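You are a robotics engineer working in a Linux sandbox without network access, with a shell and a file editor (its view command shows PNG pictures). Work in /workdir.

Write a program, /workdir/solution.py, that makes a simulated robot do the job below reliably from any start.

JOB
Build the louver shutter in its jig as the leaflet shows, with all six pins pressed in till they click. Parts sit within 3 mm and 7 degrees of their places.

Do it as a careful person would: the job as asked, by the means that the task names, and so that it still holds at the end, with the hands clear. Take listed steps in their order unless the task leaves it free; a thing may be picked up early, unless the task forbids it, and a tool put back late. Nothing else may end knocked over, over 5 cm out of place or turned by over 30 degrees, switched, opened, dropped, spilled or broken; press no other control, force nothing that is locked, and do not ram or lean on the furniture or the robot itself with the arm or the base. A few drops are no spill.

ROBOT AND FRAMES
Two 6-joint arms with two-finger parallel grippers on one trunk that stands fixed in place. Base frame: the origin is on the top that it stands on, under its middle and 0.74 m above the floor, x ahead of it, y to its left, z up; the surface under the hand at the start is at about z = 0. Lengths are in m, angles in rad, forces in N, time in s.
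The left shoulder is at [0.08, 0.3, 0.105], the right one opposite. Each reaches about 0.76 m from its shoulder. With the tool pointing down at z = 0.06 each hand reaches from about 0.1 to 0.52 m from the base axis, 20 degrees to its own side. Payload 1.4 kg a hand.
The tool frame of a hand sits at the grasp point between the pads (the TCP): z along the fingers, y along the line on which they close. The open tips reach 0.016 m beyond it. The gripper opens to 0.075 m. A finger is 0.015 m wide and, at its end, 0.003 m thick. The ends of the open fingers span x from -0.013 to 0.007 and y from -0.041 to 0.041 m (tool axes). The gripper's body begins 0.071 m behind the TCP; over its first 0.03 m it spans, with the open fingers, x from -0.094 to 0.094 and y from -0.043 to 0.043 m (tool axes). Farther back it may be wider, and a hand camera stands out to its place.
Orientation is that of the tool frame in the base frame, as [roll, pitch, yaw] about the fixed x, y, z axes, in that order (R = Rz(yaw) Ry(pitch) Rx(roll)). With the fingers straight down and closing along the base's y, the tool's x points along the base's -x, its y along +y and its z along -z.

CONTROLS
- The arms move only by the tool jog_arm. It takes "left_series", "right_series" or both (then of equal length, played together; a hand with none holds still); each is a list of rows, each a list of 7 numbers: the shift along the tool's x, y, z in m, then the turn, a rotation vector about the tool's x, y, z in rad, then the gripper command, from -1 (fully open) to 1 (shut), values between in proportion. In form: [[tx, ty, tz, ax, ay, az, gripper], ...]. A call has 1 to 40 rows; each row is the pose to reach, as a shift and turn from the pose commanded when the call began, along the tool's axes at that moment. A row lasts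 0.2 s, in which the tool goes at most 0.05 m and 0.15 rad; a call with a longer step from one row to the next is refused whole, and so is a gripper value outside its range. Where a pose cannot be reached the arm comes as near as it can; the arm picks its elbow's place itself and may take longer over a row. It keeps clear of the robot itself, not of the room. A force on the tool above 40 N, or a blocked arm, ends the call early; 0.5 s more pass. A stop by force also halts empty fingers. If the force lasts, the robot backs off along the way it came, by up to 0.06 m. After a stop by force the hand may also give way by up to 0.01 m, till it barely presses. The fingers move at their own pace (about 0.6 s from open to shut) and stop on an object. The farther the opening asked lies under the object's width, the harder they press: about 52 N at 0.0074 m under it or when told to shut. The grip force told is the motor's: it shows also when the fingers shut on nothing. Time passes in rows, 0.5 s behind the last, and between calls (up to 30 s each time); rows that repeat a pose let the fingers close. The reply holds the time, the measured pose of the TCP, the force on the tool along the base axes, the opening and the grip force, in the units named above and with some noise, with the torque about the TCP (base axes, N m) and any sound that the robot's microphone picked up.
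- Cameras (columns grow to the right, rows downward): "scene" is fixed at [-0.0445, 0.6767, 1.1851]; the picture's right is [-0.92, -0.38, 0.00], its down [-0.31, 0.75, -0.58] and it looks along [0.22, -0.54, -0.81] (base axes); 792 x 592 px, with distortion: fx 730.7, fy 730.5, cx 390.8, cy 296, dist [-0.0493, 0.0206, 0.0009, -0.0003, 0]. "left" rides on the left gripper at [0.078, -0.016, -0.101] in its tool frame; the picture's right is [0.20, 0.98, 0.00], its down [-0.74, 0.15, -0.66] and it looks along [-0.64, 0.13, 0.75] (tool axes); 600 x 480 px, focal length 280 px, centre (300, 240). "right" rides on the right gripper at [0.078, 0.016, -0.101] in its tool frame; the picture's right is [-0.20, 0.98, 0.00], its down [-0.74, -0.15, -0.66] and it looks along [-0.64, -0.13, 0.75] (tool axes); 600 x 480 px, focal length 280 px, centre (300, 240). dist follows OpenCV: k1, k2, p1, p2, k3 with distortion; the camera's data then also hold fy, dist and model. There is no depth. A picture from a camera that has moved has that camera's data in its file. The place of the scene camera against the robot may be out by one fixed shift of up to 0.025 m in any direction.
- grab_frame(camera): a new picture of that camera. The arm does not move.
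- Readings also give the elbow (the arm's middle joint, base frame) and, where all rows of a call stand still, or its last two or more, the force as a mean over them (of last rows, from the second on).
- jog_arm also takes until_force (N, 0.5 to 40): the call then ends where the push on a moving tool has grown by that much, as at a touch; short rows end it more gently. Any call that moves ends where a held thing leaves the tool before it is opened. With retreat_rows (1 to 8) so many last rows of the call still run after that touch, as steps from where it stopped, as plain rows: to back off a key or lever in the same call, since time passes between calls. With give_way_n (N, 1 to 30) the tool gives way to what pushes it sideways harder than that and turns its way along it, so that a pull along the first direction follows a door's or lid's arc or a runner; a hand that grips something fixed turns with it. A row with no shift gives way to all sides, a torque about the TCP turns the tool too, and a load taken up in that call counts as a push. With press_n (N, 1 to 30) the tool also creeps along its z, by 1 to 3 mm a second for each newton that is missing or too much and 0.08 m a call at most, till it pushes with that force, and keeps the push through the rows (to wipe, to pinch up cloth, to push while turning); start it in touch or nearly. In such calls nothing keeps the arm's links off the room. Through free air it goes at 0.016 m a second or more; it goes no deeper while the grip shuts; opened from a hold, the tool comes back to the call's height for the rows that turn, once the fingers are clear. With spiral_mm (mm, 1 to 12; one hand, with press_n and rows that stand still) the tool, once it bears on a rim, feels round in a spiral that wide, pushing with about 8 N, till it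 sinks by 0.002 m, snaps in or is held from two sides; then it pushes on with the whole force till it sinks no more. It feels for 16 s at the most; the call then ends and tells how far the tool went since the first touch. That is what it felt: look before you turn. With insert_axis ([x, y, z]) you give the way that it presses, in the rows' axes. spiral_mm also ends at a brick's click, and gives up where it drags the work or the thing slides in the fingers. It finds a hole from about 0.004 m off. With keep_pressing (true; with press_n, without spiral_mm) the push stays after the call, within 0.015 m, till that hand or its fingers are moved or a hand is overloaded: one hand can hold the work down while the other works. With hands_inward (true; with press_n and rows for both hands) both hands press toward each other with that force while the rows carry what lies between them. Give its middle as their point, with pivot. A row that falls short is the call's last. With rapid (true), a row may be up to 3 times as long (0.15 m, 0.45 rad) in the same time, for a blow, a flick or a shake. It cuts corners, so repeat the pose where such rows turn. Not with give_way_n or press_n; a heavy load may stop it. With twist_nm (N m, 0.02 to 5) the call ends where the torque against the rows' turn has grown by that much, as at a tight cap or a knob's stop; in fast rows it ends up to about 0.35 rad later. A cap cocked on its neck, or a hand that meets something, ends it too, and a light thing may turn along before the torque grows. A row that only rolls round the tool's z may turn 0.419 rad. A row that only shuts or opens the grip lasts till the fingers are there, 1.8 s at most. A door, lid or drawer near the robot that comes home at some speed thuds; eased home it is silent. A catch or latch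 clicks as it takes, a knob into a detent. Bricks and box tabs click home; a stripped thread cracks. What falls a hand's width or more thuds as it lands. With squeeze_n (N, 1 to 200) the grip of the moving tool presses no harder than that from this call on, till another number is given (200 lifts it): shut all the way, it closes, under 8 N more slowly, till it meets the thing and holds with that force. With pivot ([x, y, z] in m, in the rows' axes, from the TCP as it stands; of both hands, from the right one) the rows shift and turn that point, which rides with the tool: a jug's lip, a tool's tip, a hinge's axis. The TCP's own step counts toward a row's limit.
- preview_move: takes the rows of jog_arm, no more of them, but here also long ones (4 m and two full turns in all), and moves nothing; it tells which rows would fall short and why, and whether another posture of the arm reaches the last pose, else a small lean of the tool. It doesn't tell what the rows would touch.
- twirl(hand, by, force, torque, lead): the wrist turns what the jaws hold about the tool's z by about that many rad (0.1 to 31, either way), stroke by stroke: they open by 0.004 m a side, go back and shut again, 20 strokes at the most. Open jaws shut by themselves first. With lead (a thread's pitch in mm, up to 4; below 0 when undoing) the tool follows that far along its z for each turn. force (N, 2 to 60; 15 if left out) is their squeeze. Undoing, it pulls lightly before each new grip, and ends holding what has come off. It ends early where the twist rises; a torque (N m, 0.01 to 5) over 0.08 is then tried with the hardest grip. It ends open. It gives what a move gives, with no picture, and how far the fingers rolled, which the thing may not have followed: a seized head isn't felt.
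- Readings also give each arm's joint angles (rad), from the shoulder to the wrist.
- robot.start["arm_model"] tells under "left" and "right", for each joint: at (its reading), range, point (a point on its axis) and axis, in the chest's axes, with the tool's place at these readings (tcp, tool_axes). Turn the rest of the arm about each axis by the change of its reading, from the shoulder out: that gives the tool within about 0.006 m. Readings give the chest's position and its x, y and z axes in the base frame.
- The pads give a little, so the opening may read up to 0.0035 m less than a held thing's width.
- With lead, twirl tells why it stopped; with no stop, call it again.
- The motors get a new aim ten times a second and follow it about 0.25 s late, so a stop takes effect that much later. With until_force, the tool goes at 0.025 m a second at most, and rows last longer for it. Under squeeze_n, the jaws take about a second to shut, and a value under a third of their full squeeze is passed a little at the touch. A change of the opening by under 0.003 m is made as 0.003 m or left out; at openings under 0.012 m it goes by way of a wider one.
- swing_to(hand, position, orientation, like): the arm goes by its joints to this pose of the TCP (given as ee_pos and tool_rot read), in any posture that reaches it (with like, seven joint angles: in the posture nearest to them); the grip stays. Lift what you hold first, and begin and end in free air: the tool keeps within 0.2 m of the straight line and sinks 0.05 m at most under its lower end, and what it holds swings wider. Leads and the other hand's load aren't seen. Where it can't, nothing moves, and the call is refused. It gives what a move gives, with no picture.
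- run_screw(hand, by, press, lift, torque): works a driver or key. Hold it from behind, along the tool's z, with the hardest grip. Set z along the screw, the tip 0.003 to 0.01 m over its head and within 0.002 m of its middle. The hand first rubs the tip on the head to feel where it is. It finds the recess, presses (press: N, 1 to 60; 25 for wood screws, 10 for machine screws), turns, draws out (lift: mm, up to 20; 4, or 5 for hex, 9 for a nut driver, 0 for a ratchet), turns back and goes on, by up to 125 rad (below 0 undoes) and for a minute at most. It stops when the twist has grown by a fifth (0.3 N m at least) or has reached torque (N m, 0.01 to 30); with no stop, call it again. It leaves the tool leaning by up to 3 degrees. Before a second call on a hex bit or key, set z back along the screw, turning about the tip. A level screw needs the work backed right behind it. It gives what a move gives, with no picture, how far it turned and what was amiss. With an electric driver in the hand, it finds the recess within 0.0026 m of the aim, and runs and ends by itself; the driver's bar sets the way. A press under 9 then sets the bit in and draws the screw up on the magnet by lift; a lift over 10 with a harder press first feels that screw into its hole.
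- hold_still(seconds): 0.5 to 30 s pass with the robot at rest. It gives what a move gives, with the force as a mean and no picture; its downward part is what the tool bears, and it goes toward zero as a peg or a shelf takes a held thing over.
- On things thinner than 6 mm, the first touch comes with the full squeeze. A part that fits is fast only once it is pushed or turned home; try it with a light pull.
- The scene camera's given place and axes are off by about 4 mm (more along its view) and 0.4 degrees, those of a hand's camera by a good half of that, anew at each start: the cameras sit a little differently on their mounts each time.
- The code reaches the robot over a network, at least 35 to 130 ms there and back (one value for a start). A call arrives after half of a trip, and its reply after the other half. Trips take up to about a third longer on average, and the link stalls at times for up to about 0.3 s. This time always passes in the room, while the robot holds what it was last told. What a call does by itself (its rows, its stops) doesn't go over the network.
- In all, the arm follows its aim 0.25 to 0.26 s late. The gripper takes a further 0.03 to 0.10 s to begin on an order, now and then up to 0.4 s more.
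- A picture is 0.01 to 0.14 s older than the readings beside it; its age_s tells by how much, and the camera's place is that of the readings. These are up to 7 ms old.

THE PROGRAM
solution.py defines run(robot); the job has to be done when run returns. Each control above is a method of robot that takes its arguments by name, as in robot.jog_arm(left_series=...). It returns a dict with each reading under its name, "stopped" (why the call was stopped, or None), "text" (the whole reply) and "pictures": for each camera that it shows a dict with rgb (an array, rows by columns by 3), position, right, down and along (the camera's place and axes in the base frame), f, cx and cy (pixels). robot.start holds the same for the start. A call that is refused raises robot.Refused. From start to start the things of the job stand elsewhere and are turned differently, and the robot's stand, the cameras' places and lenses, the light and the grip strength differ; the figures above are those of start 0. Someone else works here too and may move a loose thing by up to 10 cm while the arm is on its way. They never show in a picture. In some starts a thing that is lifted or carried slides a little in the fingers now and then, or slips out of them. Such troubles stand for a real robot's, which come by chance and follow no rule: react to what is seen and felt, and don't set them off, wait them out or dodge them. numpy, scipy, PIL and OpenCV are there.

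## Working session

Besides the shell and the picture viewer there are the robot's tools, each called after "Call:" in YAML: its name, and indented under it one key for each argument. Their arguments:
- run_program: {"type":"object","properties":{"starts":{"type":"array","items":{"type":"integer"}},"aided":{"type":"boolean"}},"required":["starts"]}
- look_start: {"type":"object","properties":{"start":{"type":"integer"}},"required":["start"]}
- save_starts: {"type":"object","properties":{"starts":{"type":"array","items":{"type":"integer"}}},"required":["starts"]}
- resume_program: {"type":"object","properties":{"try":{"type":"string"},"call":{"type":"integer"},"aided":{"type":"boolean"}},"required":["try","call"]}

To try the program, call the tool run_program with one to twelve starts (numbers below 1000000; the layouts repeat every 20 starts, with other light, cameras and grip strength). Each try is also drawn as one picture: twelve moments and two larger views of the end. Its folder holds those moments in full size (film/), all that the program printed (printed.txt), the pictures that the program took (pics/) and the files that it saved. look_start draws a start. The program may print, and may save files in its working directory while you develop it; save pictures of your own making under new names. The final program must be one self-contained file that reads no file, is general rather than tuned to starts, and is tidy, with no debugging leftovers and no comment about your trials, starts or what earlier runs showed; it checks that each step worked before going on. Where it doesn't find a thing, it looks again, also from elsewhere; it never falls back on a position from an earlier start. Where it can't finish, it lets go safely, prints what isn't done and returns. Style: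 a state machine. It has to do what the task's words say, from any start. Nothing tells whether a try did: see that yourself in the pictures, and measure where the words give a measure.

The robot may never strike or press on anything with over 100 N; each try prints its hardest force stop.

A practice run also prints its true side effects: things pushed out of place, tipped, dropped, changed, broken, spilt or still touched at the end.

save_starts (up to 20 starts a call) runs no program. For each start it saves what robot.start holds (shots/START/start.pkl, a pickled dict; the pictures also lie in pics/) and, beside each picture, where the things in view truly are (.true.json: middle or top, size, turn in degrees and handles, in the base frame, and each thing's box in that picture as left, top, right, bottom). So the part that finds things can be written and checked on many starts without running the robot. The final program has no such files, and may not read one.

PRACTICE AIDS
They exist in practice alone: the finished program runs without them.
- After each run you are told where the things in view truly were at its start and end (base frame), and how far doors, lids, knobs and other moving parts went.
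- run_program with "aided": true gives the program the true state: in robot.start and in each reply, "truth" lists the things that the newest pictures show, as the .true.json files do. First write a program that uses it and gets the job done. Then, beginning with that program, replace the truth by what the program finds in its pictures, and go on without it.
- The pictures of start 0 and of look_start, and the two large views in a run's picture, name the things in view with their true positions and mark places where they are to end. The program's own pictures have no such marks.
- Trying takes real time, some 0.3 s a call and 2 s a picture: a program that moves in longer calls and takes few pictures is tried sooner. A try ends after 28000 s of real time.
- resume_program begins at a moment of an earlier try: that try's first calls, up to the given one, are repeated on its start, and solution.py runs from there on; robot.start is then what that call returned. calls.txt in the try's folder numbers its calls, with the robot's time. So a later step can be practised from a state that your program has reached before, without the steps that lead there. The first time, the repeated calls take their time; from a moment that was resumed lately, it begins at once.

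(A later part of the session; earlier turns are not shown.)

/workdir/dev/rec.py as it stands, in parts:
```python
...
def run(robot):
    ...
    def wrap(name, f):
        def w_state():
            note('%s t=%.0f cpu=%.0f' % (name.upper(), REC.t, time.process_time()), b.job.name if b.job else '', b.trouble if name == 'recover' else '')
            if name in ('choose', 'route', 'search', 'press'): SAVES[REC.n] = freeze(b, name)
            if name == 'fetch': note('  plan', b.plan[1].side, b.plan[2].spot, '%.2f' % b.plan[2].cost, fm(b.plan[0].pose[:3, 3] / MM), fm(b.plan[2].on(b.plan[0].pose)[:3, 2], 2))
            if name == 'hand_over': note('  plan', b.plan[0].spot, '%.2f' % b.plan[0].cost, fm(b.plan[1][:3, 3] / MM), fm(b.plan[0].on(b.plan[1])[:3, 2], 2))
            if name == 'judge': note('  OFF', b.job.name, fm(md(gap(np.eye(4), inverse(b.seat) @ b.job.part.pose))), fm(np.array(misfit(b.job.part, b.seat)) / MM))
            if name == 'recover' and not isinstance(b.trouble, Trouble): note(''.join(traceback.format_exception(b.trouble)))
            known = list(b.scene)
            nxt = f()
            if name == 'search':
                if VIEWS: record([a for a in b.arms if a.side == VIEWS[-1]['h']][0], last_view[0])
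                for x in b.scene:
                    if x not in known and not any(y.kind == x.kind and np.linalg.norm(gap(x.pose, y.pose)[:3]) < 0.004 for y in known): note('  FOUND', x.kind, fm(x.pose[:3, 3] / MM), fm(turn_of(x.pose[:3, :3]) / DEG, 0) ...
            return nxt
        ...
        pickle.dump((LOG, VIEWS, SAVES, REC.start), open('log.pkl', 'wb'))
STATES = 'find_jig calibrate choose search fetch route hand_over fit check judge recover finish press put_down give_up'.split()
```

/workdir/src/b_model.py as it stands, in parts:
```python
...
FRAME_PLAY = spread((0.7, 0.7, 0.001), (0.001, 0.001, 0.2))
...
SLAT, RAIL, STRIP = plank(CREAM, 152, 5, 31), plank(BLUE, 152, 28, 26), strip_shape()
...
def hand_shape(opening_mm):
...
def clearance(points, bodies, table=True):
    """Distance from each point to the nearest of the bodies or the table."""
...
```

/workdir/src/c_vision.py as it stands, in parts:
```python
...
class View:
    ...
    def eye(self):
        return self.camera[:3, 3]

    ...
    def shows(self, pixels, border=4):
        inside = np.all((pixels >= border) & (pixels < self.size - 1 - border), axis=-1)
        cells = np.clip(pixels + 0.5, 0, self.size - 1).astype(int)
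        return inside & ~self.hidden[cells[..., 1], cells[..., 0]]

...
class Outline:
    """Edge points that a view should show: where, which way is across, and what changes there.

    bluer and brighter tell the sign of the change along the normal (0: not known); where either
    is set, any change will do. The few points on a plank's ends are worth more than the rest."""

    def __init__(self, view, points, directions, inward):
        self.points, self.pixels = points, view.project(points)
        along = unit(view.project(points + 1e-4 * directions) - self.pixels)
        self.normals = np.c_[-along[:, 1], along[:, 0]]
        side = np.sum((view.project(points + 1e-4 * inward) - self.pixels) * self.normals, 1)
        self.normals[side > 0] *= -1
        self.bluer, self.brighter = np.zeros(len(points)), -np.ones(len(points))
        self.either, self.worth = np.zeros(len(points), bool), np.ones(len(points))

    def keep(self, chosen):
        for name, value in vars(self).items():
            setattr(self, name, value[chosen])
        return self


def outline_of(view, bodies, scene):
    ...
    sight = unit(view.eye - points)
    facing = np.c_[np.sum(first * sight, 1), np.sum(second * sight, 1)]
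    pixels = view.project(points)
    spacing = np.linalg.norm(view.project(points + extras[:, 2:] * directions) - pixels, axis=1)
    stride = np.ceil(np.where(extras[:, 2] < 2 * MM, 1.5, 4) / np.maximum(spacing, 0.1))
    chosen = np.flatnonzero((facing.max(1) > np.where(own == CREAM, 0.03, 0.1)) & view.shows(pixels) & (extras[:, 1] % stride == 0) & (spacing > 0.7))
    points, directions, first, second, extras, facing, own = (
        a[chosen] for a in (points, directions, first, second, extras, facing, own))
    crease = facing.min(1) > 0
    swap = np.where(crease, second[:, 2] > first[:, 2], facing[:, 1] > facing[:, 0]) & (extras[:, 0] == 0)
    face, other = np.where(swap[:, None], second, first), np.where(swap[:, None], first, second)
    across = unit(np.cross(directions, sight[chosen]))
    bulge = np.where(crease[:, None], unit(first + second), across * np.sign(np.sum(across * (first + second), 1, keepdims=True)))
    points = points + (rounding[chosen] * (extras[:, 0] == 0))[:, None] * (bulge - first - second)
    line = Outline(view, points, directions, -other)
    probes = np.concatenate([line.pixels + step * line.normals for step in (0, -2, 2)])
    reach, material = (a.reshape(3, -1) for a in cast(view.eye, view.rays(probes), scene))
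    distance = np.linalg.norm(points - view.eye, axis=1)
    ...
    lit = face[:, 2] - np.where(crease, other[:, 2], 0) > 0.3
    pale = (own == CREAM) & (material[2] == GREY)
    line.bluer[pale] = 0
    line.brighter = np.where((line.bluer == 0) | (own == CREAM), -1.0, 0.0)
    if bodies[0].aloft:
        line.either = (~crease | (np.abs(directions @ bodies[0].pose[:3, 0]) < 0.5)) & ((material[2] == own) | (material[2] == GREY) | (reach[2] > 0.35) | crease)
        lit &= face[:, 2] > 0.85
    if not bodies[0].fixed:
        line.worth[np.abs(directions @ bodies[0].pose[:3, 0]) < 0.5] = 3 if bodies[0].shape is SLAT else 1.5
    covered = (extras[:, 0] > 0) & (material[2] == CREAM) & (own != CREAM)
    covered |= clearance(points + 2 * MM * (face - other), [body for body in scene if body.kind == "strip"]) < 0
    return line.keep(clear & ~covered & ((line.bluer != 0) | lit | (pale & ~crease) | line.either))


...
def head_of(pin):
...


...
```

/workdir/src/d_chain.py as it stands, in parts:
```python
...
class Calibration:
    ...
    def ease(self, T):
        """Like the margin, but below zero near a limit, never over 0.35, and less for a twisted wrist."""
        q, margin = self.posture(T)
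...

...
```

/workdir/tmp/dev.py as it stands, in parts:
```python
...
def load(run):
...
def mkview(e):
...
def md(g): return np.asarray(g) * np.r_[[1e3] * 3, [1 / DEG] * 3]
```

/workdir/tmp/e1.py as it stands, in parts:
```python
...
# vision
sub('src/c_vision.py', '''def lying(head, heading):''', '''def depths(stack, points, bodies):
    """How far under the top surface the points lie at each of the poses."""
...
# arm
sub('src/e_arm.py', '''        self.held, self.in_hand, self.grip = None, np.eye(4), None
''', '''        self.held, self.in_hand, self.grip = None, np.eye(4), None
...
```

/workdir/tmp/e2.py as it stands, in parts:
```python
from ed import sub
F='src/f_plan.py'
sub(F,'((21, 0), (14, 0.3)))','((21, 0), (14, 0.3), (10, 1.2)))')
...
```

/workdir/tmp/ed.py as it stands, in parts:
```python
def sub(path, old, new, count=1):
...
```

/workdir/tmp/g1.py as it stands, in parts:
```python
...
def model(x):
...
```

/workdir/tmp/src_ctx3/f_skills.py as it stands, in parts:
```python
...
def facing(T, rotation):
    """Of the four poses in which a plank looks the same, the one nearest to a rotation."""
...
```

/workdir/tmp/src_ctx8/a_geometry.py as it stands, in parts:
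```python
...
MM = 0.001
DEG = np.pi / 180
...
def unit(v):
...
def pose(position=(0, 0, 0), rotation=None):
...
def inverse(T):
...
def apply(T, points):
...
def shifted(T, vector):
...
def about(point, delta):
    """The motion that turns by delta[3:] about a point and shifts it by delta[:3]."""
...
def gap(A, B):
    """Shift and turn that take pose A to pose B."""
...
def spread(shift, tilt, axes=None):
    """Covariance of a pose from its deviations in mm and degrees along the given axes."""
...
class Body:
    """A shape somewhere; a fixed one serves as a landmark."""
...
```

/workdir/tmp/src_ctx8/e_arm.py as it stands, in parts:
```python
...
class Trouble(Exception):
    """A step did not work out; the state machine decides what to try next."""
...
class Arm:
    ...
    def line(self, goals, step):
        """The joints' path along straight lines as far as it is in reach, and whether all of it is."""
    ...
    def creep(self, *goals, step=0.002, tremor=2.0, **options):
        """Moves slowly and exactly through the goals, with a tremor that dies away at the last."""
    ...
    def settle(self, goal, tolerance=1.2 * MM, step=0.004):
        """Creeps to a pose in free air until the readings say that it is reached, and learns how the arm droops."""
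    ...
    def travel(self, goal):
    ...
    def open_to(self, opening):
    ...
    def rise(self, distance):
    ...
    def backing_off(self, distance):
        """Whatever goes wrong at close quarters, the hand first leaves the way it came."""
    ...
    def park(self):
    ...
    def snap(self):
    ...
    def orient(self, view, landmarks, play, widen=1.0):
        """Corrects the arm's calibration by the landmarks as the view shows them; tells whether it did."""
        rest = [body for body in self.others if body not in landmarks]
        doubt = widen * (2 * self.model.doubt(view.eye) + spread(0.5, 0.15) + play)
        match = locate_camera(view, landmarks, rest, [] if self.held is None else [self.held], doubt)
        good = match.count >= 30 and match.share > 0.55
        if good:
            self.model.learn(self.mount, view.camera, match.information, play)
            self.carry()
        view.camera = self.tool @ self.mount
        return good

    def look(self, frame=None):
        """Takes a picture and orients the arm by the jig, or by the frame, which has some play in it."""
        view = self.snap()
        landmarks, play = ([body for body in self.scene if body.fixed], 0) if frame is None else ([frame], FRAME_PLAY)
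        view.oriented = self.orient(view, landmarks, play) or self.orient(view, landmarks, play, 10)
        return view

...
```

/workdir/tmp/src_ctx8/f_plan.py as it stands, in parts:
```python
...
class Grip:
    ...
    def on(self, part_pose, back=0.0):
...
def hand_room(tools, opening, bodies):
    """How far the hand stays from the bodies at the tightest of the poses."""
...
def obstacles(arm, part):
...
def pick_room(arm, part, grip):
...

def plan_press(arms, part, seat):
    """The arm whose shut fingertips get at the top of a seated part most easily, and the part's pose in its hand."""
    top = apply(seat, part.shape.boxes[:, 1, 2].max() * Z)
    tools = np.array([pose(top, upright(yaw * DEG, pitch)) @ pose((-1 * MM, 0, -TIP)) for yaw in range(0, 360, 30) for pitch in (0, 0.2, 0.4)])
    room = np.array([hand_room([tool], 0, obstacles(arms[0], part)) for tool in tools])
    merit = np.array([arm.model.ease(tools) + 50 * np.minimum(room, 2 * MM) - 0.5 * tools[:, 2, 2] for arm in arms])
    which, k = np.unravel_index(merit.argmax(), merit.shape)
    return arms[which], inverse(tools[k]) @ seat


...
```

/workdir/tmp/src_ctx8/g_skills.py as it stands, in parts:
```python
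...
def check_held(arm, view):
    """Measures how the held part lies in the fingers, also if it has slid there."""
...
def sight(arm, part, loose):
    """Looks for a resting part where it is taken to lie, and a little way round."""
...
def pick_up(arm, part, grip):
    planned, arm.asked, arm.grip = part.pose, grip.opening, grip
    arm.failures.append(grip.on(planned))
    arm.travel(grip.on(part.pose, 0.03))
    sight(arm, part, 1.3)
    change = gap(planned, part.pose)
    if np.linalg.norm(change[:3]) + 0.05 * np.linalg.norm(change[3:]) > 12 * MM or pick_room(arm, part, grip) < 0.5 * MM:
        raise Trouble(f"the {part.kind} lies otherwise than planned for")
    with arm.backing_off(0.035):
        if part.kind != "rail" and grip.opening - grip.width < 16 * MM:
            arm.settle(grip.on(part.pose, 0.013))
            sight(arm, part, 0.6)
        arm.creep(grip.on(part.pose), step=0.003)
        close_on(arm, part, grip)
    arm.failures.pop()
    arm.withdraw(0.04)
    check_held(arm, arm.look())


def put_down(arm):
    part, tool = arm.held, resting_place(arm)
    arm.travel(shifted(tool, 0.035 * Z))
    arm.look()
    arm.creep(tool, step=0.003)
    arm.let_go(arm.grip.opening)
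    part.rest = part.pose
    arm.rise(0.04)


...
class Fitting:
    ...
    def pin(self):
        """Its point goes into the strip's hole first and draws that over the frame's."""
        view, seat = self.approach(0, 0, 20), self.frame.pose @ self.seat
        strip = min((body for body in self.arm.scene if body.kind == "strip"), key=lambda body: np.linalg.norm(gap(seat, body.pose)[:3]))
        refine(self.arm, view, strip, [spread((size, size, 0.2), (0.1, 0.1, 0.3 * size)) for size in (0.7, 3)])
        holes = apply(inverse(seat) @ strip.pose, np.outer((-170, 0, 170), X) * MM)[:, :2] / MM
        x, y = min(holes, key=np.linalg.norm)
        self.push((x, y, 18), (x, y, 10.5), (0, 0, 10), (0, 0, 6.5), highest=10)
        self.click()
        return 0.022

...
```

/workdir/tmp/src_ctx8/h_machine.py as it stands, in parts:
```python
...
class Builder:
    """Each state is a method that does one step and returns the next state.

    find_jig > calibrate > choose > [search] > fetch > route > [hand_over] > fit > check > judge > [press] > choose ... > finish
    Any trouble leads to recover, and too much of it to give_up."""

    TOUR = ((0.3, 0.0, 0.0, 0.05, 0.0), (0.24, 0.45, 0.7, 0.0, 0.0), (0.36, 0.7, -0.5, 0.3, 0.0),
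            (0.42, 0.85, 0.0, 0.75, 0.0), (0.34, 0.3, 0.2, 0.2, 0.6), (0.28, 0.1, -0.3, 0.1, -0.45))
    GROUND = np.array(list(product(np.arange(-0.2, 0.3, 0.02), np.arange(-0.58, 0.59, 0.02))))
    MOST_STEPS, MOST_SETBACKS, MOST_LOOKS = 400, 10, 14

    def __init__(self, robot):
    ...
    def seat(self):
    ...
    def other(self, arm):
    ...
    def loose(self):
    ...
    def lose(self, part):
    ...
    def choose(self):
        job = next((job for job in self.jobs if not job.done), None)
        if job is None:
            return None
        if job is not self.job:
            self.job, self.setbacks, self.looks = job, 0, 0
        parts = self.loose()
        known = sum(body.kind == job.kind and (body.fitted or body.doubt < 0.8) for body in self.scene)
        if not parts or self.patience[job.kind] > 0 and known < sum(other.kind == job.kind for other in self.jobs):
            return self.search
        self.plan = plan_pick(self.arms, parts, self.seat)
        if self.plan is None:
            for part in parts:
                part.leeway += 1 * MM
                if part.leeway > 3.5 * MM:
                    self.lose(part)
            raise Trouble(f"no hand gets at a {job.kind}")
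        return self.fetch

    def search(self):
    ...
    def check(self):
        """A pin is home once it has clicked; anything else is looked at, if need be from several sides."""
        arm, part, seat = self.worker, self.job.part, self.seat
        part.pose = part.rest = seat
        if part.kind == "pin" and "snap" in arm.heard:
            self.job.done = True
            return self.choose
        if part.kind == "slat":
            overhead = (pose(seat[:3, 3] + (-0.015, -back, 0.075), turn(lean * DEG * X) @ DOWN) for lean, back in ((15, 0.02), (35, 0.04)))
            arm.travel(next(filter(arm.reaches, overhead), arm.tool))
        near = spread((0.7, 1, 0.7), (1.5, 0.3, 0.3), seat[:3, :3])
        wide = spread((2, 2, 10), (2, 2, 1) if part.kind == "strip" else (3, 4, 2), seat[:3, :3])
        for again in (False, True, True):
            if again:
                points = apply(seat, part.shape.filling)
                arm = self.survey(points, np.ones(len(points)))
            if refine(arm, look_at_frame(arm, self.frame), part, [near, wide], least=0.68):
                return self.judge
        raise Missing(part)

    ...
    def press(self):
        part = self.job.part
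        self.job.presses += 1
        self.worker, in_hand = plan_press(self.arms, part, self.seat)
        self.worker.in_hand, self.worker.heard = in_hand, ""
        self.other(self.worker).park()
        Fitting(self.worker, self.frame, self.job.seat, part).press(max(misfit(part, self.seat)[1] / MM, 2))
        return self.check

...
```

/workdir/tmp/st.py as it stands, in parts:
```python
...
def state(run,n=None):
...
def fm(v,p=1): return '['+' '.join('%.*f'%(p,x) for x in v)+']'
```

View /workdir/tmp/a.png

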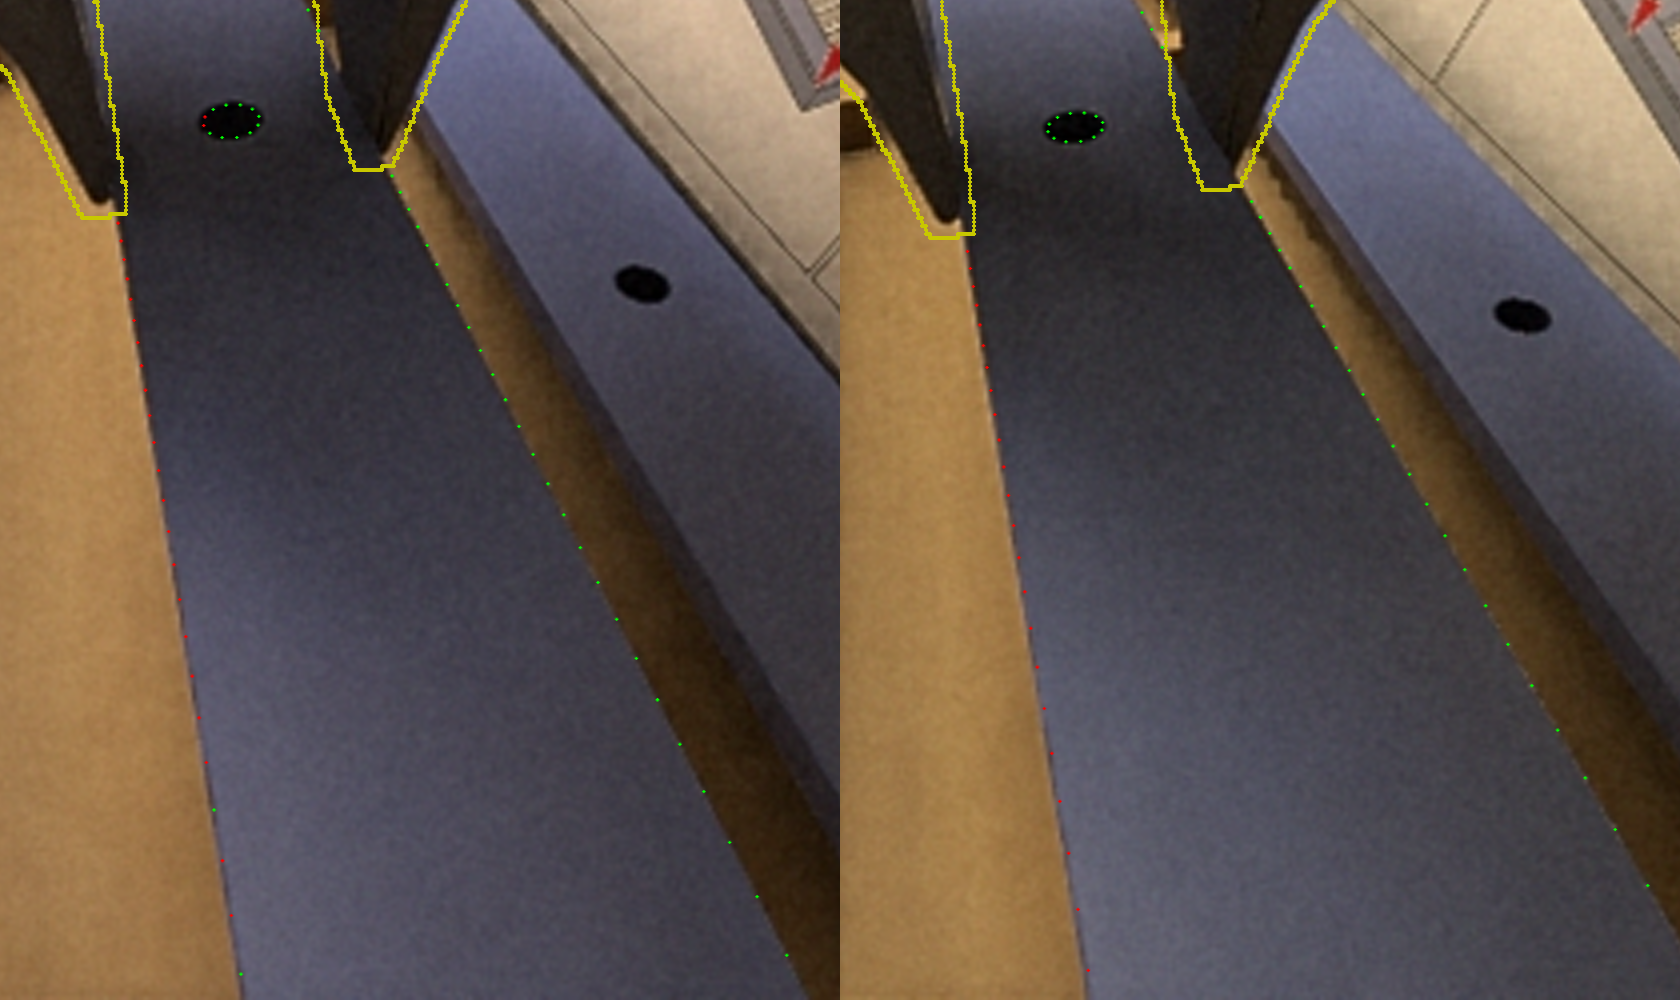

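```bash
cd /workdir/tmp; export OMP_NUM_THREADS=1; cat ../runs/023_*/log.txt | grep " orient " | grep "check\|press" | awk '{k=$3; sub(/<fit.*/,"",k); n[k]++; c=$6; if(c<30)a[k]++; else if(c<45)b[k]++; else if(c<70)d[k]++; if($5=="FAILED")f[k]++} END{for(k in n) print k,n[k],"<30:",a[k]+0,"<45:",b[k]+0,"<70:",d[k]+0,"failed",f[k]+0}'
python3 - <<'E'
from ed import *
sub('src/c_vision.py','''    crease = facing.min(1) > 0
''','''    crease = facing.min(1) > (0.045 if bodies[0].shape is STRIP else 0)         # a thin side seen edge-on doesn't show
''')
sub('src/c_vision.py','''        line.worth[np.abs(directions @ bodies[0].pose[:3, 0]) < 0.5] = 3 if bodies[0].shape is SLAT else 1.5
''','''        line.worth[np.abs(directions @ bodies[0].pose[:3, 0]) < 0.5] = 3 if bodies[0].shape is SLAT else 1.5
        line.worth[extras[:, 0] > 0] = 2.5
''')
sub('src/c_vision.py',"The few points on a plank's ends are worth more than the rest.","The few points on a plank's ends and holes are worth more than the rest.")
E
cat > sb.py <<'E'
# held strip benchmark: random slides, recover the same pose?
from dev import *
rng=np.random.default_rng(1)
class A: pass
errs=[]
for d in sorted(glob.glob('/workdir/runs/023_*'))[int(sys.argv[1])::2]:
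    run=d.split('/')[-1]; V=load(run)[1]; k=0
    for n,e in V.items():
        v,S=None,None
        P=[p for kk,p,_ in e['scene'] if kk=='strip' and np.linalg.norm(p[:3,3]-e['tool'][:3,3])<0.06]
        if not P or not 0.028<e['opening']<0.033: continue
        k+=1
        if k>7: break
        v,S=mkview(e); st=min((b for b in S if b.kind=='strip'),key=lambda b:np.linalg.norm(b.pose[:3,3]-e['tool'][:3,3])); st.aloft=True
        a=A(); a.tool=e['tool']; a.held=st; a.hand=Body('hand',hand_shape(31),e['tool']); a.scene=S+[a.hand]; a.play=1.3; a.hold=lambda b,h:None
        p0=st.pose; out=[]
        for t in range(4):
            sl=np.zeros(6) if t==0 else np.r_[rng.normal()*5*MM*p0[:3,0]+rng.normal()*1.5*MM*p0[:3,2],rng.normal()*2*DEG*p0[:3,1]]
            st.pose=about(e['tool'][:3,3],sl)@p0; a.play=1.3
            ok=check_held(a,v); g=md(gap(np.eye(4),inverse(p0)@st.pose)); out.append('%s%.1f,%.1f,%.1f'%('' if ok else 'X',g[0],g[2],g[4]))
        print(run[4:],n,e['h'][0],e['tag'][:14],'  '.join(out),flush=True)
E
(python3 sb.py 0 > o0.txt & python3 sb.py 1 > o1.txt; wait); cat o0.txt o1.txt
```

```text
check<slat 124 <30: 0 <45: 0 <70: 0 failed 0
check 167 <30: 14 <45: 2 <70: 0 failed 14
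check<approach<pin 108 <30: 0 <45: 22 <70: 64 failed 0
check<approach<rail 24 <30: 0 <45: 0 <70: 0 failed 0
press<press 4 <30: 0 <45: 0 <70: 0 failed 0
check<approach<slat 248 <30: 0 <45: 0 <70: 0 failed 0
check<approach<strip 138 <30: 90 <45: 23 <70: 1 failed 90
start20 323 r pick_up<pick_u -7.8,0.5,-0.5  -7.6,0.5,-0.5  -7.5,0.5,-0.5  -7.5,0.5,-0.5
start20 325 r check<approach 0.0,0.0,0.0  0.2,0.0,0.0  -0.3,0.2,0.0  0.5,-0.1,0.0
start20 327 r check<approach -0.2,0.1,-0.0  -0.5,0.2,-0.0  -0.5,0.2,-0.0  -0.1,0.1,-0.0
start20 339 r pick_up<pick_u -7.4,0.4,-0.4  -8.0,0.5,-0.4  -7.3,0.3,-0.4  -7.8,0.4,-0.4
start20 341 r check<approach -8.1,0.6,-0.4  -8.3,0.6,-0.4  -8.0,0.6,-0.4  -8.1,0.6,-0.4
start20 346 r check<approach -8.1,0.6,-0.4  -8.1,0.6,-0.4  -7.8,0.5,-0.4  -7.5,0.5,-0.4
start20 351 r check<approach -8.0,0.6,-0.4  -8.0,0.6,-0.4  -8.0,0.6,-0.4  -8.0,0.6,-0.4
start23 318 l pick_up<pick_u -0.1,-0.0,0.0  -0.6,-0.2,-0.0  0.1,0.0,-0.0  0.2,0.1,0.0
start23 320 l check<approach 0.1,0.0,0.0  -0.3,-0.1,-0.0  0.4,0.1,0.0  -0.1,-0.0,-0.0
start23 322 l check<approach 0.1,0.0,0.0  -0.1,-0.1,-0.0  -0.4,-0.1,-0.0  0.1,0.1,0.0
start23 337 l pick_up<pick_u -0.0,-0.0,-0.0  -0.2,-0.0,-0.0  -0.1,-0.0,-0.0  -0.1,-0.0,-0.0
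start23 339 l check<approach 0.3,0.1,-0.0  0.5,0.2,0.0  0.3,0.2,0.0  0.4,0.2,-0.0
start23 344 l check<approach 0.2,0.0,0.0  0.5,0.1,0.0  0.3,0.1,0.1  0.2,0.0,0.0
start23 346 l check<approach 0.2,0.0,0.0  0.4,0.1,0.0  0.3,0.1,0.0  -0.2,-0.0,-0.0
start25 307 l pick_up<pick_u -0.0,0.0,-0.0  -0.7,-0.1,-0.1  -0.3,-0.1,-0.0  -0.2,-0.0,-0.0
start25 309 l check<approach 0.0,0.0,-0.0  -0.6,-0.1,-0.0  -0.1,-0.0,-0.0  -0.2,-0.0,-0.0
start25 311 l check<approach 0.0,0.0,0.0  0.2,0.0,0.0  0.3,0.1,-0.0  0.3,0.1,0.0
start25 324 l pick_up<pick_u -0.0,-0.0,-0.0  -0.9,-0.1,-0.1  -0.0,0.0,0.0  0.1,0.0,-0.0
start25 326 l check<approach 0.0,-0.0,-0.1  -0.6,-0.1,-0.2  1.1,0.5,0.2  -0.7,-0.2,-0.2
start25 331 l check<approach 0.0,-0.0,-0.2  0.1,0.0,-0.1  0.5,0.1,-0.1  -0.1,0.0,-0.1
start25 336 l check<approach 0.1,0.1,-0.1  0.5,0.2,-0.0  -0.5,-0.0,-0.1  -0.9,-0.2,-0.3
start27 320 r pick_up<pick_u -16.7,1.0,-1.0  -16.5,1.0,-1.0  -15.8,0.9,-1.0  -8.6,0.5,-0.5
start27 322 r check<approach -16.5,1.1,-1.0  -16.0,1.0,-1.0  -8.6,0.5,-0.5  -16.3,1.0,-1.0
start27 326 r check<approach -10.8,0.7,-0.7  -10.9,0.7,-0.7  -11.1,0.8,-0.8  -11.1,0.8,-0.7
start27 345 r pick_up<pick_u -8.4,0.6,-0.4  -8.1,0.5,-0.4  -8.4,0.5,-0.4  -8.0,0.5,-0.4
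start27 347 r check<approach -8.6,0.6,-0.4  -8.3,0.6,-0.4  -7.7,0.4,-0.3  -8.3,0.6,-0.4
start27 352 r check<approach -8.5,0.6,-0.4  -8.3,0.6,-0.4  -8.6,0.6,-0.4  -8.4,0.6,-0.4
start27 357 r check<approach -8.5,0.6,-0.4  -8.5,0.6,-0.4  -8.3,0.5,-0.4  -8.3,0.6,-0.4
start30 331 l pick_up<pick_u -0.0,0.0,0.1  0.0,0.1,0.3  -0.4,-0.2,-0.1  0.0,0.0,0.1
start30 333 l check<approach -0.1,-0.1,0.3  -0.2,-0.4,0.1  -0.3,-0.3,0.1  -0.1,-0.1,0.2
start30 336 l check<approach -0.0,-0.2,0.3  -0.6,-0.6,-0.2  0.0,-0.1,0.3  0.2,-0.1,0.2
start30 349 l pick_up<pick_u 8.6,0.5,0.5  8.4,0.5,0.5  8.4,0.5,0.5  8.3,0.5,0.5
start30 351 l check<approach 9.2,1.0,0.4  9.0,1.0,0.4  8.4,0.8,0.3  9.3,1.0,0.4
start30 356 l check<approach 11.7,2.5,0.0  11.5,2.5,-0.0  8.8,0.6,0.5  11.8,2.6,0.1
start30 361 l check<approach -0.3,-0.0,0.0  0.5,0.2,0.1  0.2,0.1,0.1  -1.0,-0.2,-0.0
start34 364 l pick_up<pick_u -0.0,-0.0,-0.0  -0.2,-0.1,-0.0  -0.3,-0.1,-0.0  -0.4,-0.1,-0.0
start34 366 l check<approach 0.0,0.0,0.0  -0.2,-0.1,-0.0  -0.1,-0.0,0.0  0.5,0.2,0.0
start34 369 l check<approach 0.1,0.0,-0.0  -0.1,0.0,-0.0  0.5,0.2,-0.0  0.2,0.1,0.0
start34 382 l pick_up<pick_u -0.0,0.0,-0.0  -1.2,-0.3,-0.1  0.3,0.1,0.0  -0.3,-0.1,-0.0
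start34 384 l hand_over<hand -0.6,-0.2,-0.1  -0.9,-0.2,-0.1  -0.0,-0.0,-0.0  -1.2,-0.3,-0.2
start34 396 r check<approach -0.1,0.1,-0.0  0.2,-0.1,0.0  -0.2,0.1,0.0  0.6,-0.2,0.1
start34 401 r check<approach -0.2,0.1,-0.0  -0.0,0.0,-0.0  -0.7,0.3,-0.1  -0.9,0.3,-0.1
start21 308 l pick_up<pick_u -0.1,-0.0,0.0  0.2,0.1,0.0  -0.2,-0.0,-0.0  -0.3,-0.1,-0.0
start21 310 l check<approach 0.0,0.0,0.0  0.2,0.1,0.0  -0.5,-0.1,-0.0  -0.2,-0.0,-0.0
start21 312 l check<approach 0.1,0.0,0.0  -0.5,-0.1,-0.0  0.1,0.1,0.0  0.1,0.0,0.0
start21 325 l pick_up<pick_u 0.1,0.0,-0.0  0.8,0.2,0.2  1.0,0.3,0.2  0.9,0.3,0.2
start21 327 l hand_over<hand -0.3,-0.1,-0.0  -1.3,-0.3,-0.2  -0.5,-0.2,-0.1  -0.6,-0.2,-0.1
start21 339 r check<approach 0.4,-0.3,-0.1  0.4,-0.3,-0.1  0.7,-0.4,-0.1  -0.3,-0.0,-0.1
start21 342 r check<approach 0.1,-0.2,-0.1  0.8,-0.4,-0.1  0.2,-0.3,-0.1  0.1,-0.2,-0.1
start24 308 l pick_up<pick_u 12.6,0.8,0.8  12.6,0.8,0.8  12.3,0.7,0.8  12.3,0.7,0.8
start24 310 l check<approach 0.5,0.1,0.0  -0.1,-0.0,0.0  0.8,0.2,0.1  0.3,0.0,0.0
start24 312 l check<approach 0.2,-0.2,0.1  0.0,-0.3,0.1  0.7,-0.1,0.1  0.2,-0.2,0.1
start24 327 l pick_up<pick_u -0.3,-0.2,0.0  -0.6,-0.2,-0.0  -0.5,-0.2,-0.0  -0.5,-0.2,-0.0
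start24 329 l check<approach -0.3,-0.2,0.1  -0.7,-0.3,0.1  -0.2,-0.2,0.1  -0.1,-0.2,0.1
start24 332 l check<approach -0.2,-0.2,0.1  0.1,-0.1,0.1  -0.1,-0.1,0.1  -0.2,-0.2,0.1
start26 329 l pick_up<pick_u 0.1,0.1,0.1  0.3,0.2,0.2  0.3,0.2,0.2  0.8,0.6,0.4
start26 331 l hand_over<hand -0.3,-0.2,0.0  -1.1,-0.6,-0.4  -0.7,-0.4,-0.0  -0.6,-0.3,-0.1
start26 344 r check<approach 0.1,-0.2,-0.1  -0.2,-0.0,-0.1  0.2,-0.2,-0.1  -0.1,-0.1,-0.1
start26 349 r check<approach 0.2,-0.2,-0.1  0.5,-0.3,-0.1  0.4,-0.3,-0.1  0.7,-0.5,-0.1
start26 363 l pick_up<pick_u 0.0,0.0,0.0  -0.4,-0.1,-0.0  -0.1,-0.0,-0.0  0.1,0.1,-0.0
start26 365 l check<approach 1.3,1.1,-0.3  -0.0,0.1,-0.0  2.3,1.8,-0.4  -0.1,0.1,-0.0
start26 370 l check<approach -0.0,-0.0,0.0  0.0,0.0,0.0  -0.4,-0.1,0.0  -0.7,-0.3,-0.0
start28 317 r pick_up<pick_u -0.0,-0.1,-0.0  0.4,-0.1,-0.0  -0.0,-0.1,-0.0  -0.5,0.0,-0.1
start28 319 r check<approach -0.3,-0.1,-0.1  -0.1,-0.2,-0.1  1.6,-1.2,-0.2  -0.1,-0.2,-0.1
start28 322 r check<approach -0.2,-0.2,-0.1  0.6,-0.4,-0.1  -0.1,-0.3,-0.1  -0.6,-0.1,-0.2
start28 335 r pick_up<pick_u -0.1,0.1,0.0  0.4,-0.0,0.1  0.3,0.1,0.0  0.1,0.0,0.1
start28 337 r check<approach -0.0,-0.1,-0.2  -0.3,-0.1,-0.2  0.1,-0.2,-0.2  -0.2,-0.1,-0.2
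start28 341 r check<approach 0.0,-0.1,-0.2  -0.1,-0.1,-0.2  -0.9,0.2,-0.4  0.4,-0.2,-0.1
start33 301 r pick_up<pick_u -0.1,0.1,-0.0  0.1,-0.0,0.0  0.6,-0.2,0.1  0.0,-0.0,0.0
start33 303 r check<approach 0.9,-0.5,-0.1  0.6,-0.4,-0.1  0.6,-0.4,-0.1  1.2,-0.6,-0.1
start33 305 r check<approach 0.6,-0.4,-0.1  0.8,-0.5,-0.1  0.4,-0.4,-0.1  0.9,-0.5,-0.1
start33 321 l pick_up<pick_u -0.1,-0.0,-0.0  0.1,-0.0,-0.0  -0.2,-0.1,-0.0  -0.0,-0.0,-0.0
start33 323 l check<approach 0.1,0.1,-0.0  -0.5,-0.0,-0.1  -0.2,0.0,-0.0  0.7,0.2,-0.0
start33 328 l check<approach 0.3,0.2,0.1  -0.3,0.0,-0.1  -0.1,0.0,-0.1  0.7,0.3,0.1
start33 333 l check<approach 0.1,0.1,-0.1  0.2,0.2,0.0  0.2,0.1,-0.1  0.3,0.2,-0.0
start38 316 l pick_up<pick_u -0.1,0.0,0.1  1.0,0.8,0.7  -0.7,-0.3,-0.0  -0.7,-0.3,-0.0
start38 318 l check<approach 0.2,0.1,-0.6  1.8,1.0,-0.0  1.5,0.8,-0.1  -1.1,-0.6,-1.0
start38 320 l check<approach 0.0,-0.0,0.4  -0.5,-0.4,0.2  0.4,0.2,0.5  -1.0,-0.6,0.0
start38 335 l pick_up<pick_u -0.3,-0.1,0.0  -0.6,-0.2,-0.1  -0.6,-0.2,-0.0  -0.3,-0.1,0.0
start38 337 l check<approach -0.3,-0.1,-0.0  -0.5,-0.2,-0.1  0.5,0.1,-0.0  -0.3,-0.2,-0.0
start38 342 l check<approach 0.1,-0.1,0.1  0.0,-0.1,0.1  0.7,0.0,0.1  -0.2,-0.2,0.1
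start38 345 l check<approach -0.1,-0.2,0.1  -0.4,-0.3,0.1  -0.1,-0.2,0.1  -0.9,-0.4,0.1
```

```bash
cd /workdir/tmp; export OMP_NUM_THREADS=1; python3 - <<'E'
from ed import *
sub('src/e_arm.py','''        good = match.count >= 30 and match.share > 0.55
''','''        good = match.count >= (45 if len(landmarks) == 1 else 30) and match.share > 0.55
''')
sub('src/e_arm.py','''        """Takes a picture and orients the arm by the jig, or by the frame, which has some play in it."""
        view = self.snap()
        landmarks, play = ([body for body in self.scene if body.fixed], 0) if frame is None else ([frame], FRAME_PLAY)
        view.oriented = self.orient(view, landmarks, play) or self.orient(view, landmarks, play, 10)
''','''        """Takes a picture and orients the arm by the jig, or by the frame, which has some play in it, if enough of that shows."""
        view, jig = self.snap(), [body for body in self.scene if body.fixed]
        view.oriented = (frame is not None and self.orient(view, [frame], FRAME_PLAY)
                         or self.orient(view, jig, 0) or self.orient(view, jig, 0, 10))
''')
sub('src/g_skills.py','''    planned, arm.asked, arm.grip = part.pose, grip.opening, grip
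    arm.failures.append(grip.on(planned))
    arm.travel(grip.on(part.pose, 0.03))
    sight(arm, part, 1.3)
    change = gap(planned, part.pose)
    if np.linalg.norm(change[:3]) + 0.05 * np.linalg.norm(change[3:]) > 12 * MM or pick_room(arm, part, grip) < 0.5 * MM:
        raise Trouble(f"the {part.kind} lies otherwise than planned for")
    with arm.backing_off(0.035):
        if part.kind != "rail" and grip.opening - grip.width < 16 * MM:
            arm.settle(grip.on(part.pose, 0.013))
            sight(arm, part, 0.6)
''','''    def confirm(loose, least_room):
        planned = part.pose
        sight(arm, part, loose)
        change = gap(planned, part.pose)
        if np.linalg.norm(change[:3]) + 0.05 * np.linalg.norm(change[3:]) > 12 * MM or pick_room(arm, part, grip) < least_room:
            raise Trouble(f"the {part.kind} lies otherwise than planned for")

    arm.asked, arm.grip = grip.opening, grip
    arm.failures.append(grip.on(part.pose))
    arm.travel(grip.on(part.pose, 0.03))
    confirm(1.3, 0.5 * MM)
    with arm.backing_off(0.035):
        if part.kind != "rail" and grip.opening - grip.width < 16 * MM:
            arm.settle(grip.on(part.pose, 0.013))
            confirm(0.6, -0.5 * MM)
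''')
sub('src/g_skills.py','''def put_down(arm):
''','''def roll_aside(arm, pin, tool):
    """Rolls a pin under the shut fingertips, away from what it lies against."""
    aside, axis = unit(np.cross(Z, pin.pose[:3, 2])), apply(pin.pose, np.outer((-14, -7, 0, 7), Z) * MM)
    aside = max((aside, -aside), key=lambda way: clearance(axis + 4 * MM * way, obstacles(arm, pin)).sum())
    arm.asked = 0
    arm.travel(shifted(tool, 0.025 * Z))
    arm.look()
    arm.settle(shifted(tool, 4 * MM * Z))
    arm.creep(shifted(tool, -2.5 * MM * Z), shifted(tool, 14 * MM * aside - 2.5 * MM * Z), step=0.001, strained=True)
    arm.rise(0.04)
    arm.open_to(0.04)
    pin.pose, pin.views = shifted(pin.pose, 6 * MM * aside), []
    sight(arm, pin, 2)


def put_down(arm):
''')
sub('src/g_skills.py','''[spread((size, size, 0.2), (0.1, 0.1, 0.3 * size)) for size in (0.7, 3)])''','''[spread((across, along, 0.2), (0.1, 0.1, 0.3 * across)) for across, along in ((0.7, 0.7), (2, 5))])''')
sub('src/f_plan.py','''def plan_press(arms, part, seat):
    """The arm whose shut fingertips get at the top of a seated part most easily, and the part's pose in its hand."""
    top = apply(seat, part.shape.boxes[:, 1, 2].max() * Z)
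''','''def plan_touch(arms, part, top):
    """The arm whose shut fingertips get at a point on top of a part most easily, and its tool's pose there."""
''')
sub('src/f_plan.py','''    return arms[which], inverse(tools[k]) @ seat
''','''    return arms[which], tools[k]
''')
sub('src/h_machine.py','''        self.worker, in_hand = plan_press(self.arms, part, self.seat)
        self.worker.in_hand, self.worker.heard = in_hand, ""
''','''        self.worker, tool = plan_touch(self.arms, part, apply(self.seat, part.shape.boxes[:, 1, 2].max() * Z))
        self.worker.in_hand, self.worker.heard = inverse(tool) @ self.seat, ""
''')
sub('src/h_machine.py','''        if self.plan is None:
            for part in parts:
                part.leeway += 1 * MM
                if part.leeway > 3.5 * MM:
                    self.lose(part)
            raise Trouble(f"no hand gets at a {job.kind}")
        return self.fetch
''','''        return self.make_room if self.plan is None else self.fetch

    def make_room(self):
        """The fingers may come closer to the neighbours; where that isn't enough, a pin is rolled away from them."""
        for part in self.loose():
            part.leeway += 1 * MM
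        part = min(self.loose(), key=lambda part: part.doubt)
        if part.leeway > 3.5 * MM:
            self.lose(part)
            raise Trouble(f"no hand gets at a {part.kind}")
        if part.kind == "pin" and part.leeway > 1.5 * MM and part.pose[2, 2] > -0.9:
            arm, tool = plan_touch(self.arms, part, head_of(part) + 7.5 * MM * Z)
            self.other(arm).park()
            roll_aside(arm, part, tool)
        return self.choose
''')
sub('src/h_machine.py','find_jig > calibrate > choose > [search] > fetch','find_jig > calibrate > choose > [search, make_room] > fetch')
sub('src/h_machine.py','''        wide = spread((2, 2, 10), (2, 2, 1) if part.kind == "strip" else (3, 4, 2), seat[:3, :3])
''','''        wide = spread(*(((6, 2, 4), (2, 1, 1)) if part.kind == "strip" else ((2, 2, 10), (3, 4, 2))), seat[:3, :3])
''')
sub('dev/rec.py',"press put_down give_up'","press put_down give_up make_room'")
sub('dev/rec.py',"if name in ('choose', 'route', 'search', 'press')","if name in ('choose', 'route', 'search', 'press', 'make_room')")
E
grep -n "no hand gets" -A3 ../runs/023_start2[134]/log.txt ../runs/023_start34/log.txt | grep -v orient | cut -c1-150 | head -40; grep -n -B12 -A3 "would meet" ../runs/023_start25/log.txt | cut -c1-220 | head -40; cat mkres.py
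```

```text
../runs/023_start21/log.txt:627:536 RECOVER t=1403 cpu=77 pin 6 no hand gets at a pin
../runs/023_start21/log.txt-628-538 CHOOSE t=1405 cpu=77 pin 6 
../runs/023_start21/log.txt:629:538 RECOVER t=1405 cpu=78 pin 6 no hand gets at a pin
../runs/023_start21/log.txt-630-540 CHOOSE t=1408 cpu=78 pin 6 
../runs/023_start21/log.txt:631:540 RECOVER t=1408 cpu=78 pin 6 no hand gets at a pin
../runs/023_start21/log.txt-632-542 CHOOSE t=1410 cpu=78 pin 6 
../runs/023_start21/log.txt-633-542 FETCH t=1410 cpu=79 pin 6 
../runs/023_start21/log.txt-634-542   plan right shank 2.71 [185.1 -458.0 7.5] [0.49 0.10 -0.86]
--
../runs/023_start21/log.txt:648:556 RECOVER t=1439 cpu=85 pin 6 no hand gets at a pin
../runs/023_start21/log.txt-649-559 CHOOSE t=1443 cpu=85 pin 6 
../runs/023_start21/log.txt-650-559 SEARCH t=1443 cpu=85 pin 6 
--
../runs/023_start23/log.txt:606:515 RECOVER t=1300 cpu=89 pin 5 no hand gets at a pin
../runs/023_start23/log.txt-607-518 CHOOSE t=1307 cpu=89 pin 5 
../runs/023_start23/log.txt-608-518 FETCH t=1307 cpu=93 pin 5 
../runs/023_start23/log.txt-609-518   plan right shank 1.42 [250.7 -369.9 7.5] [-0.01 0.17 -0.99]
--
../runs/023_start23/log.txt:643:549 RECOVER t=1384 cpu=101 pin 6 no hand gets at a pin
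../runs/023_start23/log.txt-644-551 CHOOSE t=1388 cpu=101 pin 6 
../runs/023_start23/log.txt-645-551 FETCH t=1388 cpu=103 pin 6 
../runs/023_start23/log.txt-646-551   plan right head 0.39 [-86.6 -208.8 19.4] [-0.05 0.52 -0.85]
--
../runs/023_start24/log.txt:601:505 RECOVER t=1282 cpu=84 pin 5 no hand gets at a pin
../runs/023_start24/log.txt-602-507 CHOOSE t=1286 cpu=84 pin 5 
../runs/023_start24/log.txt-603-507 FETCH t=1286 cpu=85 pin 5 
../runs/023_start24/log.txt-604-507   plan right shank 1.50 [-58.6 -440.5 19.5] [0.01 -0.00 -1.00]
--
../runs/023_start24/log.txt:638:539 RECOVER t=1370 cpu=91 pin 6 no hand gets at a pin
../runs/023_start24/log.txt-639-541 CHOOSE t=1374 cpu=91 pin 6 
../runs/023_start24/log.txt:640:541 RECOVER t=1374 cpu=93 pin 6 no hand gets at a pin
../runs/023_start24/log.txt-641-543 CHOOSE t=1377 cpu=93 pin 6 
../runs/023_start24/log.txt-642-543 FETCH t=1377 cpu=94 pin 6 
../runs/023_start24/log.txt-643-543   plan right head 1.07 [216.4 -318.3 19.6] [0.18 -0.28 -0.94]
--
../runs/023_start34/log.txt:840:727 RECOVER t=1875 cpu=138 pin 6 no hand gets at a pin
../runs/023_start34/log.txt-841-729 CHOOSE t=1878 cpu=138 pin 6 
../runs/023_start34/log.txt-842-729 FETCH t=1878 cpu=139 pin 6 
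../runs/023_start34/log.txt-843-729   plan right shank 2.14 [70.4 -374.9 19.3] [-0.05 0.33 -0.94]
402-339 ROUTE t=826 cpu=38 strip 2 
403-339 FIT t=826 cpu=38 strip 2 
404-341    l check<approach<strip<fit<fit orient FAILED 27 0.93 [0.0 0.0 0.0 0.0 0.0 0.0]
405-341    l check<approach<strip<fit<fit orient FAILED 27 0.96 [0.0 0.0 0.0 0.0 0.0 0.0]
406-342 RECOVER t=828 cpu=38 strip 2 the picture does not show both the frame and the strip in the hand
407-344 ROUTE t=830 cpu=38 strip 2 
408-344 FIT t=830 cpu=38 strip 2 
409-346    l check<approach<strip<fit<fit orient FAILED 28 0.93 [0.0 0.0 0.0 0.0 0.0 0.0]
410-346    l check<approach<strip<fit<fit orient FAILED 28 0.93 [0.0 0.0 0.0 0.0 0.0 0.0]
411-347 RECOVER t=832 cpu=38 strip 2 the picture does not show both the frame and the strip in the hand
412-349 ROUTE t=834 cpu=38 strip 2 
413-349 PUT_DOWN t=834 cpu=38 strip 2 
414:350    TEXT ['left hand out of reach, approached as far as the arm can: row 20 (row 20: the arm would meet the other arm; short by 0.006 m and 0.017 rad)']
415-351 RECOVER t=841 cpu=40 strip 2 the arm falls short
416-353 ROUTE t=843 cpu=40 strip 2 
417-353 PUT_DOWN t=843 cpu=40 strip 2 
# mkres.py run call : writes dev/resume.py
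import sys,glob,pickle,base64,zlib,numpy as np
L=pickle.load(open(sorted(glob.glob(f'/workdir/runs/{sys.argv[1]}/log.pkl'))[-1],'rb'))
if len(sys.argv)<3: print([(n,s['state'],s['job']) for n,s in L[2].items()]); sys.exit()
n=int(sys.argv[2]); st=dict(L[3]); st['pictures']={k:dict(v,rgb=np.zeros((480,600,3),np.uint8)) for k,v in st['pictures'].items()}
blob=base64.b64encode(zlib.compress(pickle.dumps(dict(n=n,save=L[2][n],start=st)))).decode()
open('/workdir/dev/resume.py','w').write("import base64, zlib\nRESUME = pickle.loads(zlib.decompress(base64.b64decode('%s')))\n"%blob); print(L[2][n]['state'],len(blob))
```

```bash
cd /workdir/tmp; ls ../shots | tr '\n' ' '; cat mkmodes.py; cat ../dev/t_modes.py; cat ../build.sh
```

```text
0 1 10 11 12 13 14 15 16 17 18 19 2 3 4 5 6 7 8 9 # mkmodes.py start=mode ... : writes dev/modes.py, which tells the starts apart by their first readings
import sys,pickle
T={}
for a in sys.argv[1:]:
    n,m=a.split('='); s=pickle.load(open(f'/workdir/shots/{n}/start.pkl','rb')); T[str(list(s['left_ee_pos'])+list(s['right_ee_pos'])+[round(s['pictures']['left']['f'],1)])]=m
assert len(T)==len(sys.argv)-1
open('/workdir/dev/modes.py','w').write('MODES = %r\n'%T+open('/workdir/dev/t_modes.py').read())
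SETS = dict(
    P=(['strip 1', 'strip 2'] + ['pin %d' % k for k in range(1, 7)], {}),
    A=(['middle rail', 'slat 1', 'slat 5', 'strip 1'], {'slat 1': (0.003, 0.004, 0, 0), 'slat 5': (0, -0.005, 0, 2), 'strip 1': (0.008, 0.02, 0, 4)}),
    B=(['middle rail', 'slat 6', 'slat 9', 'slat 10', 'strip 1'], {'slat 6': (0.0, -0.005, 0.0, 0), 'slat 9': (0.0, 0.004, 0.0, -3), 'strip 1': (0.02, -0.03, 0, -3)}),
    D=(None, {'slat 2': (0.0, -0.005, 0.0, 0), 'slat 7': (0.0, 0.004, 0.0, -3), 'strip 2': (-0.01, -0.02, 0, -3), 'pin 2': (0, 0, 0, 0)}),
    F=(None, {}))
pick_up0 = pick_up
def tweak(b):
    global pick_up
    s = b.robot.start
    mode = MODES.get(str(list(s['left_ee_pos']) + list(s['right_ee_pos']) + [round(s['pictures']['left']['f'], 1)]), 'F')
    names, drops = SETS[mode]; note('MODE', mode)
    for j in b.jobs: j.done = names is not None and j.name not in names
    if mode == 'B': b.scene[5:15] = b.scene[10:15] + b.scene[5:10]
    def pick_up(arm, part, grip):
        pick_up0(arm, part, grip)
        d = drops.pop(b.job.name, None)
        if d:
            arm.creep(about(arm.tool[:3, 3], np.r_[d[:3], 0, 0, d[3] * DEG]) @ arm.tool, step=0.004); arm.let_go(grip.opening); raise Missing(part)
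#!/bin/bash
# build.sh [dev files...] : concatenates the modules (and dev files) into solution.py
cd /workdir; cat src/[a-y]_*.py "$@" > solution.py; python -c "import ast;ast.parse(open('solution.py').read())" && wc -l solution.py
```

Call:
save_starts:
  starts: [21,24,30,38,27]

```text
shots/21: start.pkl, pics/000_scene.true.json, pics/000_right.true.json, pics/000_left.true.json
shots/24: start.pkl, pics/000_scene.true.json, pics/000_right.true.json, pics/000_left.true.json
shots/30: start.pkl, pics/000_scene.true.json, pics/000_right.true.json, pics/000_left.true.json
shots/38: start.pkl, pics/000_scene.true.json, pics/000_right.true.json, pics/000_left.true.json
shots/27: start.pkl, pics/000_scene.true.json, pics/000_right.true.json, pics/000_left.true.json
```

```bash
cd /workdir; export OMP_NUM_THREADS=1; ./build.sh; cd tmp; timeout 500 python3 fake2.py 3 P 2>&1 | tail -8
```

```text
2179 solution.py
Traceback (most recent call last):
  File "/workdir/tmp/fake2.py", line 4, in <module>
    N,P=int(sys.argv[1]),float(sys.argv[2]); rg=np.random.default_rng(N); ARMS={}
                         ~~~~~^^^^^^^^^^^^^
ValueError: could not convert string to float: 'P'
```

```bash
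cd /workdir/tmp; export OMP_NUM_THREADS=1; timeout 550 python3 fake2.py 3 0.0 2>&1 | tail -8; python3 - <<'E'
from st import *
for run,n in (('023_start30',573),('023_start21',536),('023_start24',539),('023_start23',515)):
    ns=[k for k,s,j in state(run) if k<=n]; b=state(run,ns[-1])
    for part in b.loose() if b.job.kind=='pin' else []:
        arm,tool=plan_touch(b.arms,part,head_of(part)+7.5*MM*Z)
        aside, axis = unit(np.cross(Z, part.pose[:3, 2])), apply(part.pose, np.outer((-14, -7, 0, 7), Z) * MM)
        c=[clearance(axis + 4 * MM * way, obstacles(arm, part)).sum()/MM for way in (aside,-aside)]
        way=(aside,-aside)[np.argmax(c)]
        print(run,fm(part.pose[:3,3]/MM),fm(part.pose[:3,2],2),arm.side,fm(tool[:3,2],2),fm(tool[:3,0],2),'way',fm(way,2),fm(c),'room',[round(hand_room([shifted(tool,k*MM*way-2.5*MM*Z)],0,obstacles(arm,part))/MM,1) for k in (0,7,14)],arm.model.ease(tool))
E
```

```text
pin right shank -0.00 0.0
pin right shank 0.20 -1.0
pin left shank 0.20 -0.78
pin right head 0.00 -0.0
pin right shank 0.30 0.0
pin left head 0.47 -0.0
the shutter is built
29.633274793624878
023_start30 [-1.8 -457.4 7.5] [-0.87 -0.50 0.00] right [0.00 0.00 -1.00] [-0.87 0.50 0.00] way [0.50 -0.87 0.00] [27.4 11.8] room [np.float64(5.5), np.float64(11.6), np.float64(12.5)] 0.3492552706188376
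023_start21 [185.1 -458.0 7.5] [-0.98 -0.19 -0.00] right [0.17 -0.10 -0.98] [-0.85 0.49 -0.20] way [0.19 -0.98 0.00] [29.9 17.7] room [np.float64(4.6), np.float64(11.0), np.float64(11.2)] 0.34292450798210256
023_start24 [216.4 -318.3 19.6] [0.54 -0.84 -0.01] right [0.20 0.00 -0.98] [-0.98 0.00 -0.20] way [0.84 0.54 -0.00] [28.2 15.0] room [np.float64(5.8), np.float64(11.3), np.float64(11.3)] 0.3456290991099906
023_start23 [250.7 -369.9 7.5] [0.04 -1.00 0.01] right [0.20 0.00 -0.98] [-0.98 0.00 -0.20] way [1.00 0.04 -0.00] [29.9 23.1] room [np.float64(4.2), np.float64(10.9), np.float64(11.3)] 0.34749798795863235
023_start23 [-86.6 -208.8 19.4] [0.97 -0.23 -0.00] right [0.00 0.00 -1.00] [-0.87 -0.50 0.00] way [-0.23 -0.97 0.00] [16.8 29.8] room [np.float64(3.1), np.float64(8.9), np.float64(12.4)] 0.34331727467825524
```

```bash
cd /workdir; python3 tmp/mkmodes.py 21=P 24=P 30=P 38=P 27=P; ./build.sh dev/rec.py dev/modes.py
```

```text
2300 solution.py
```

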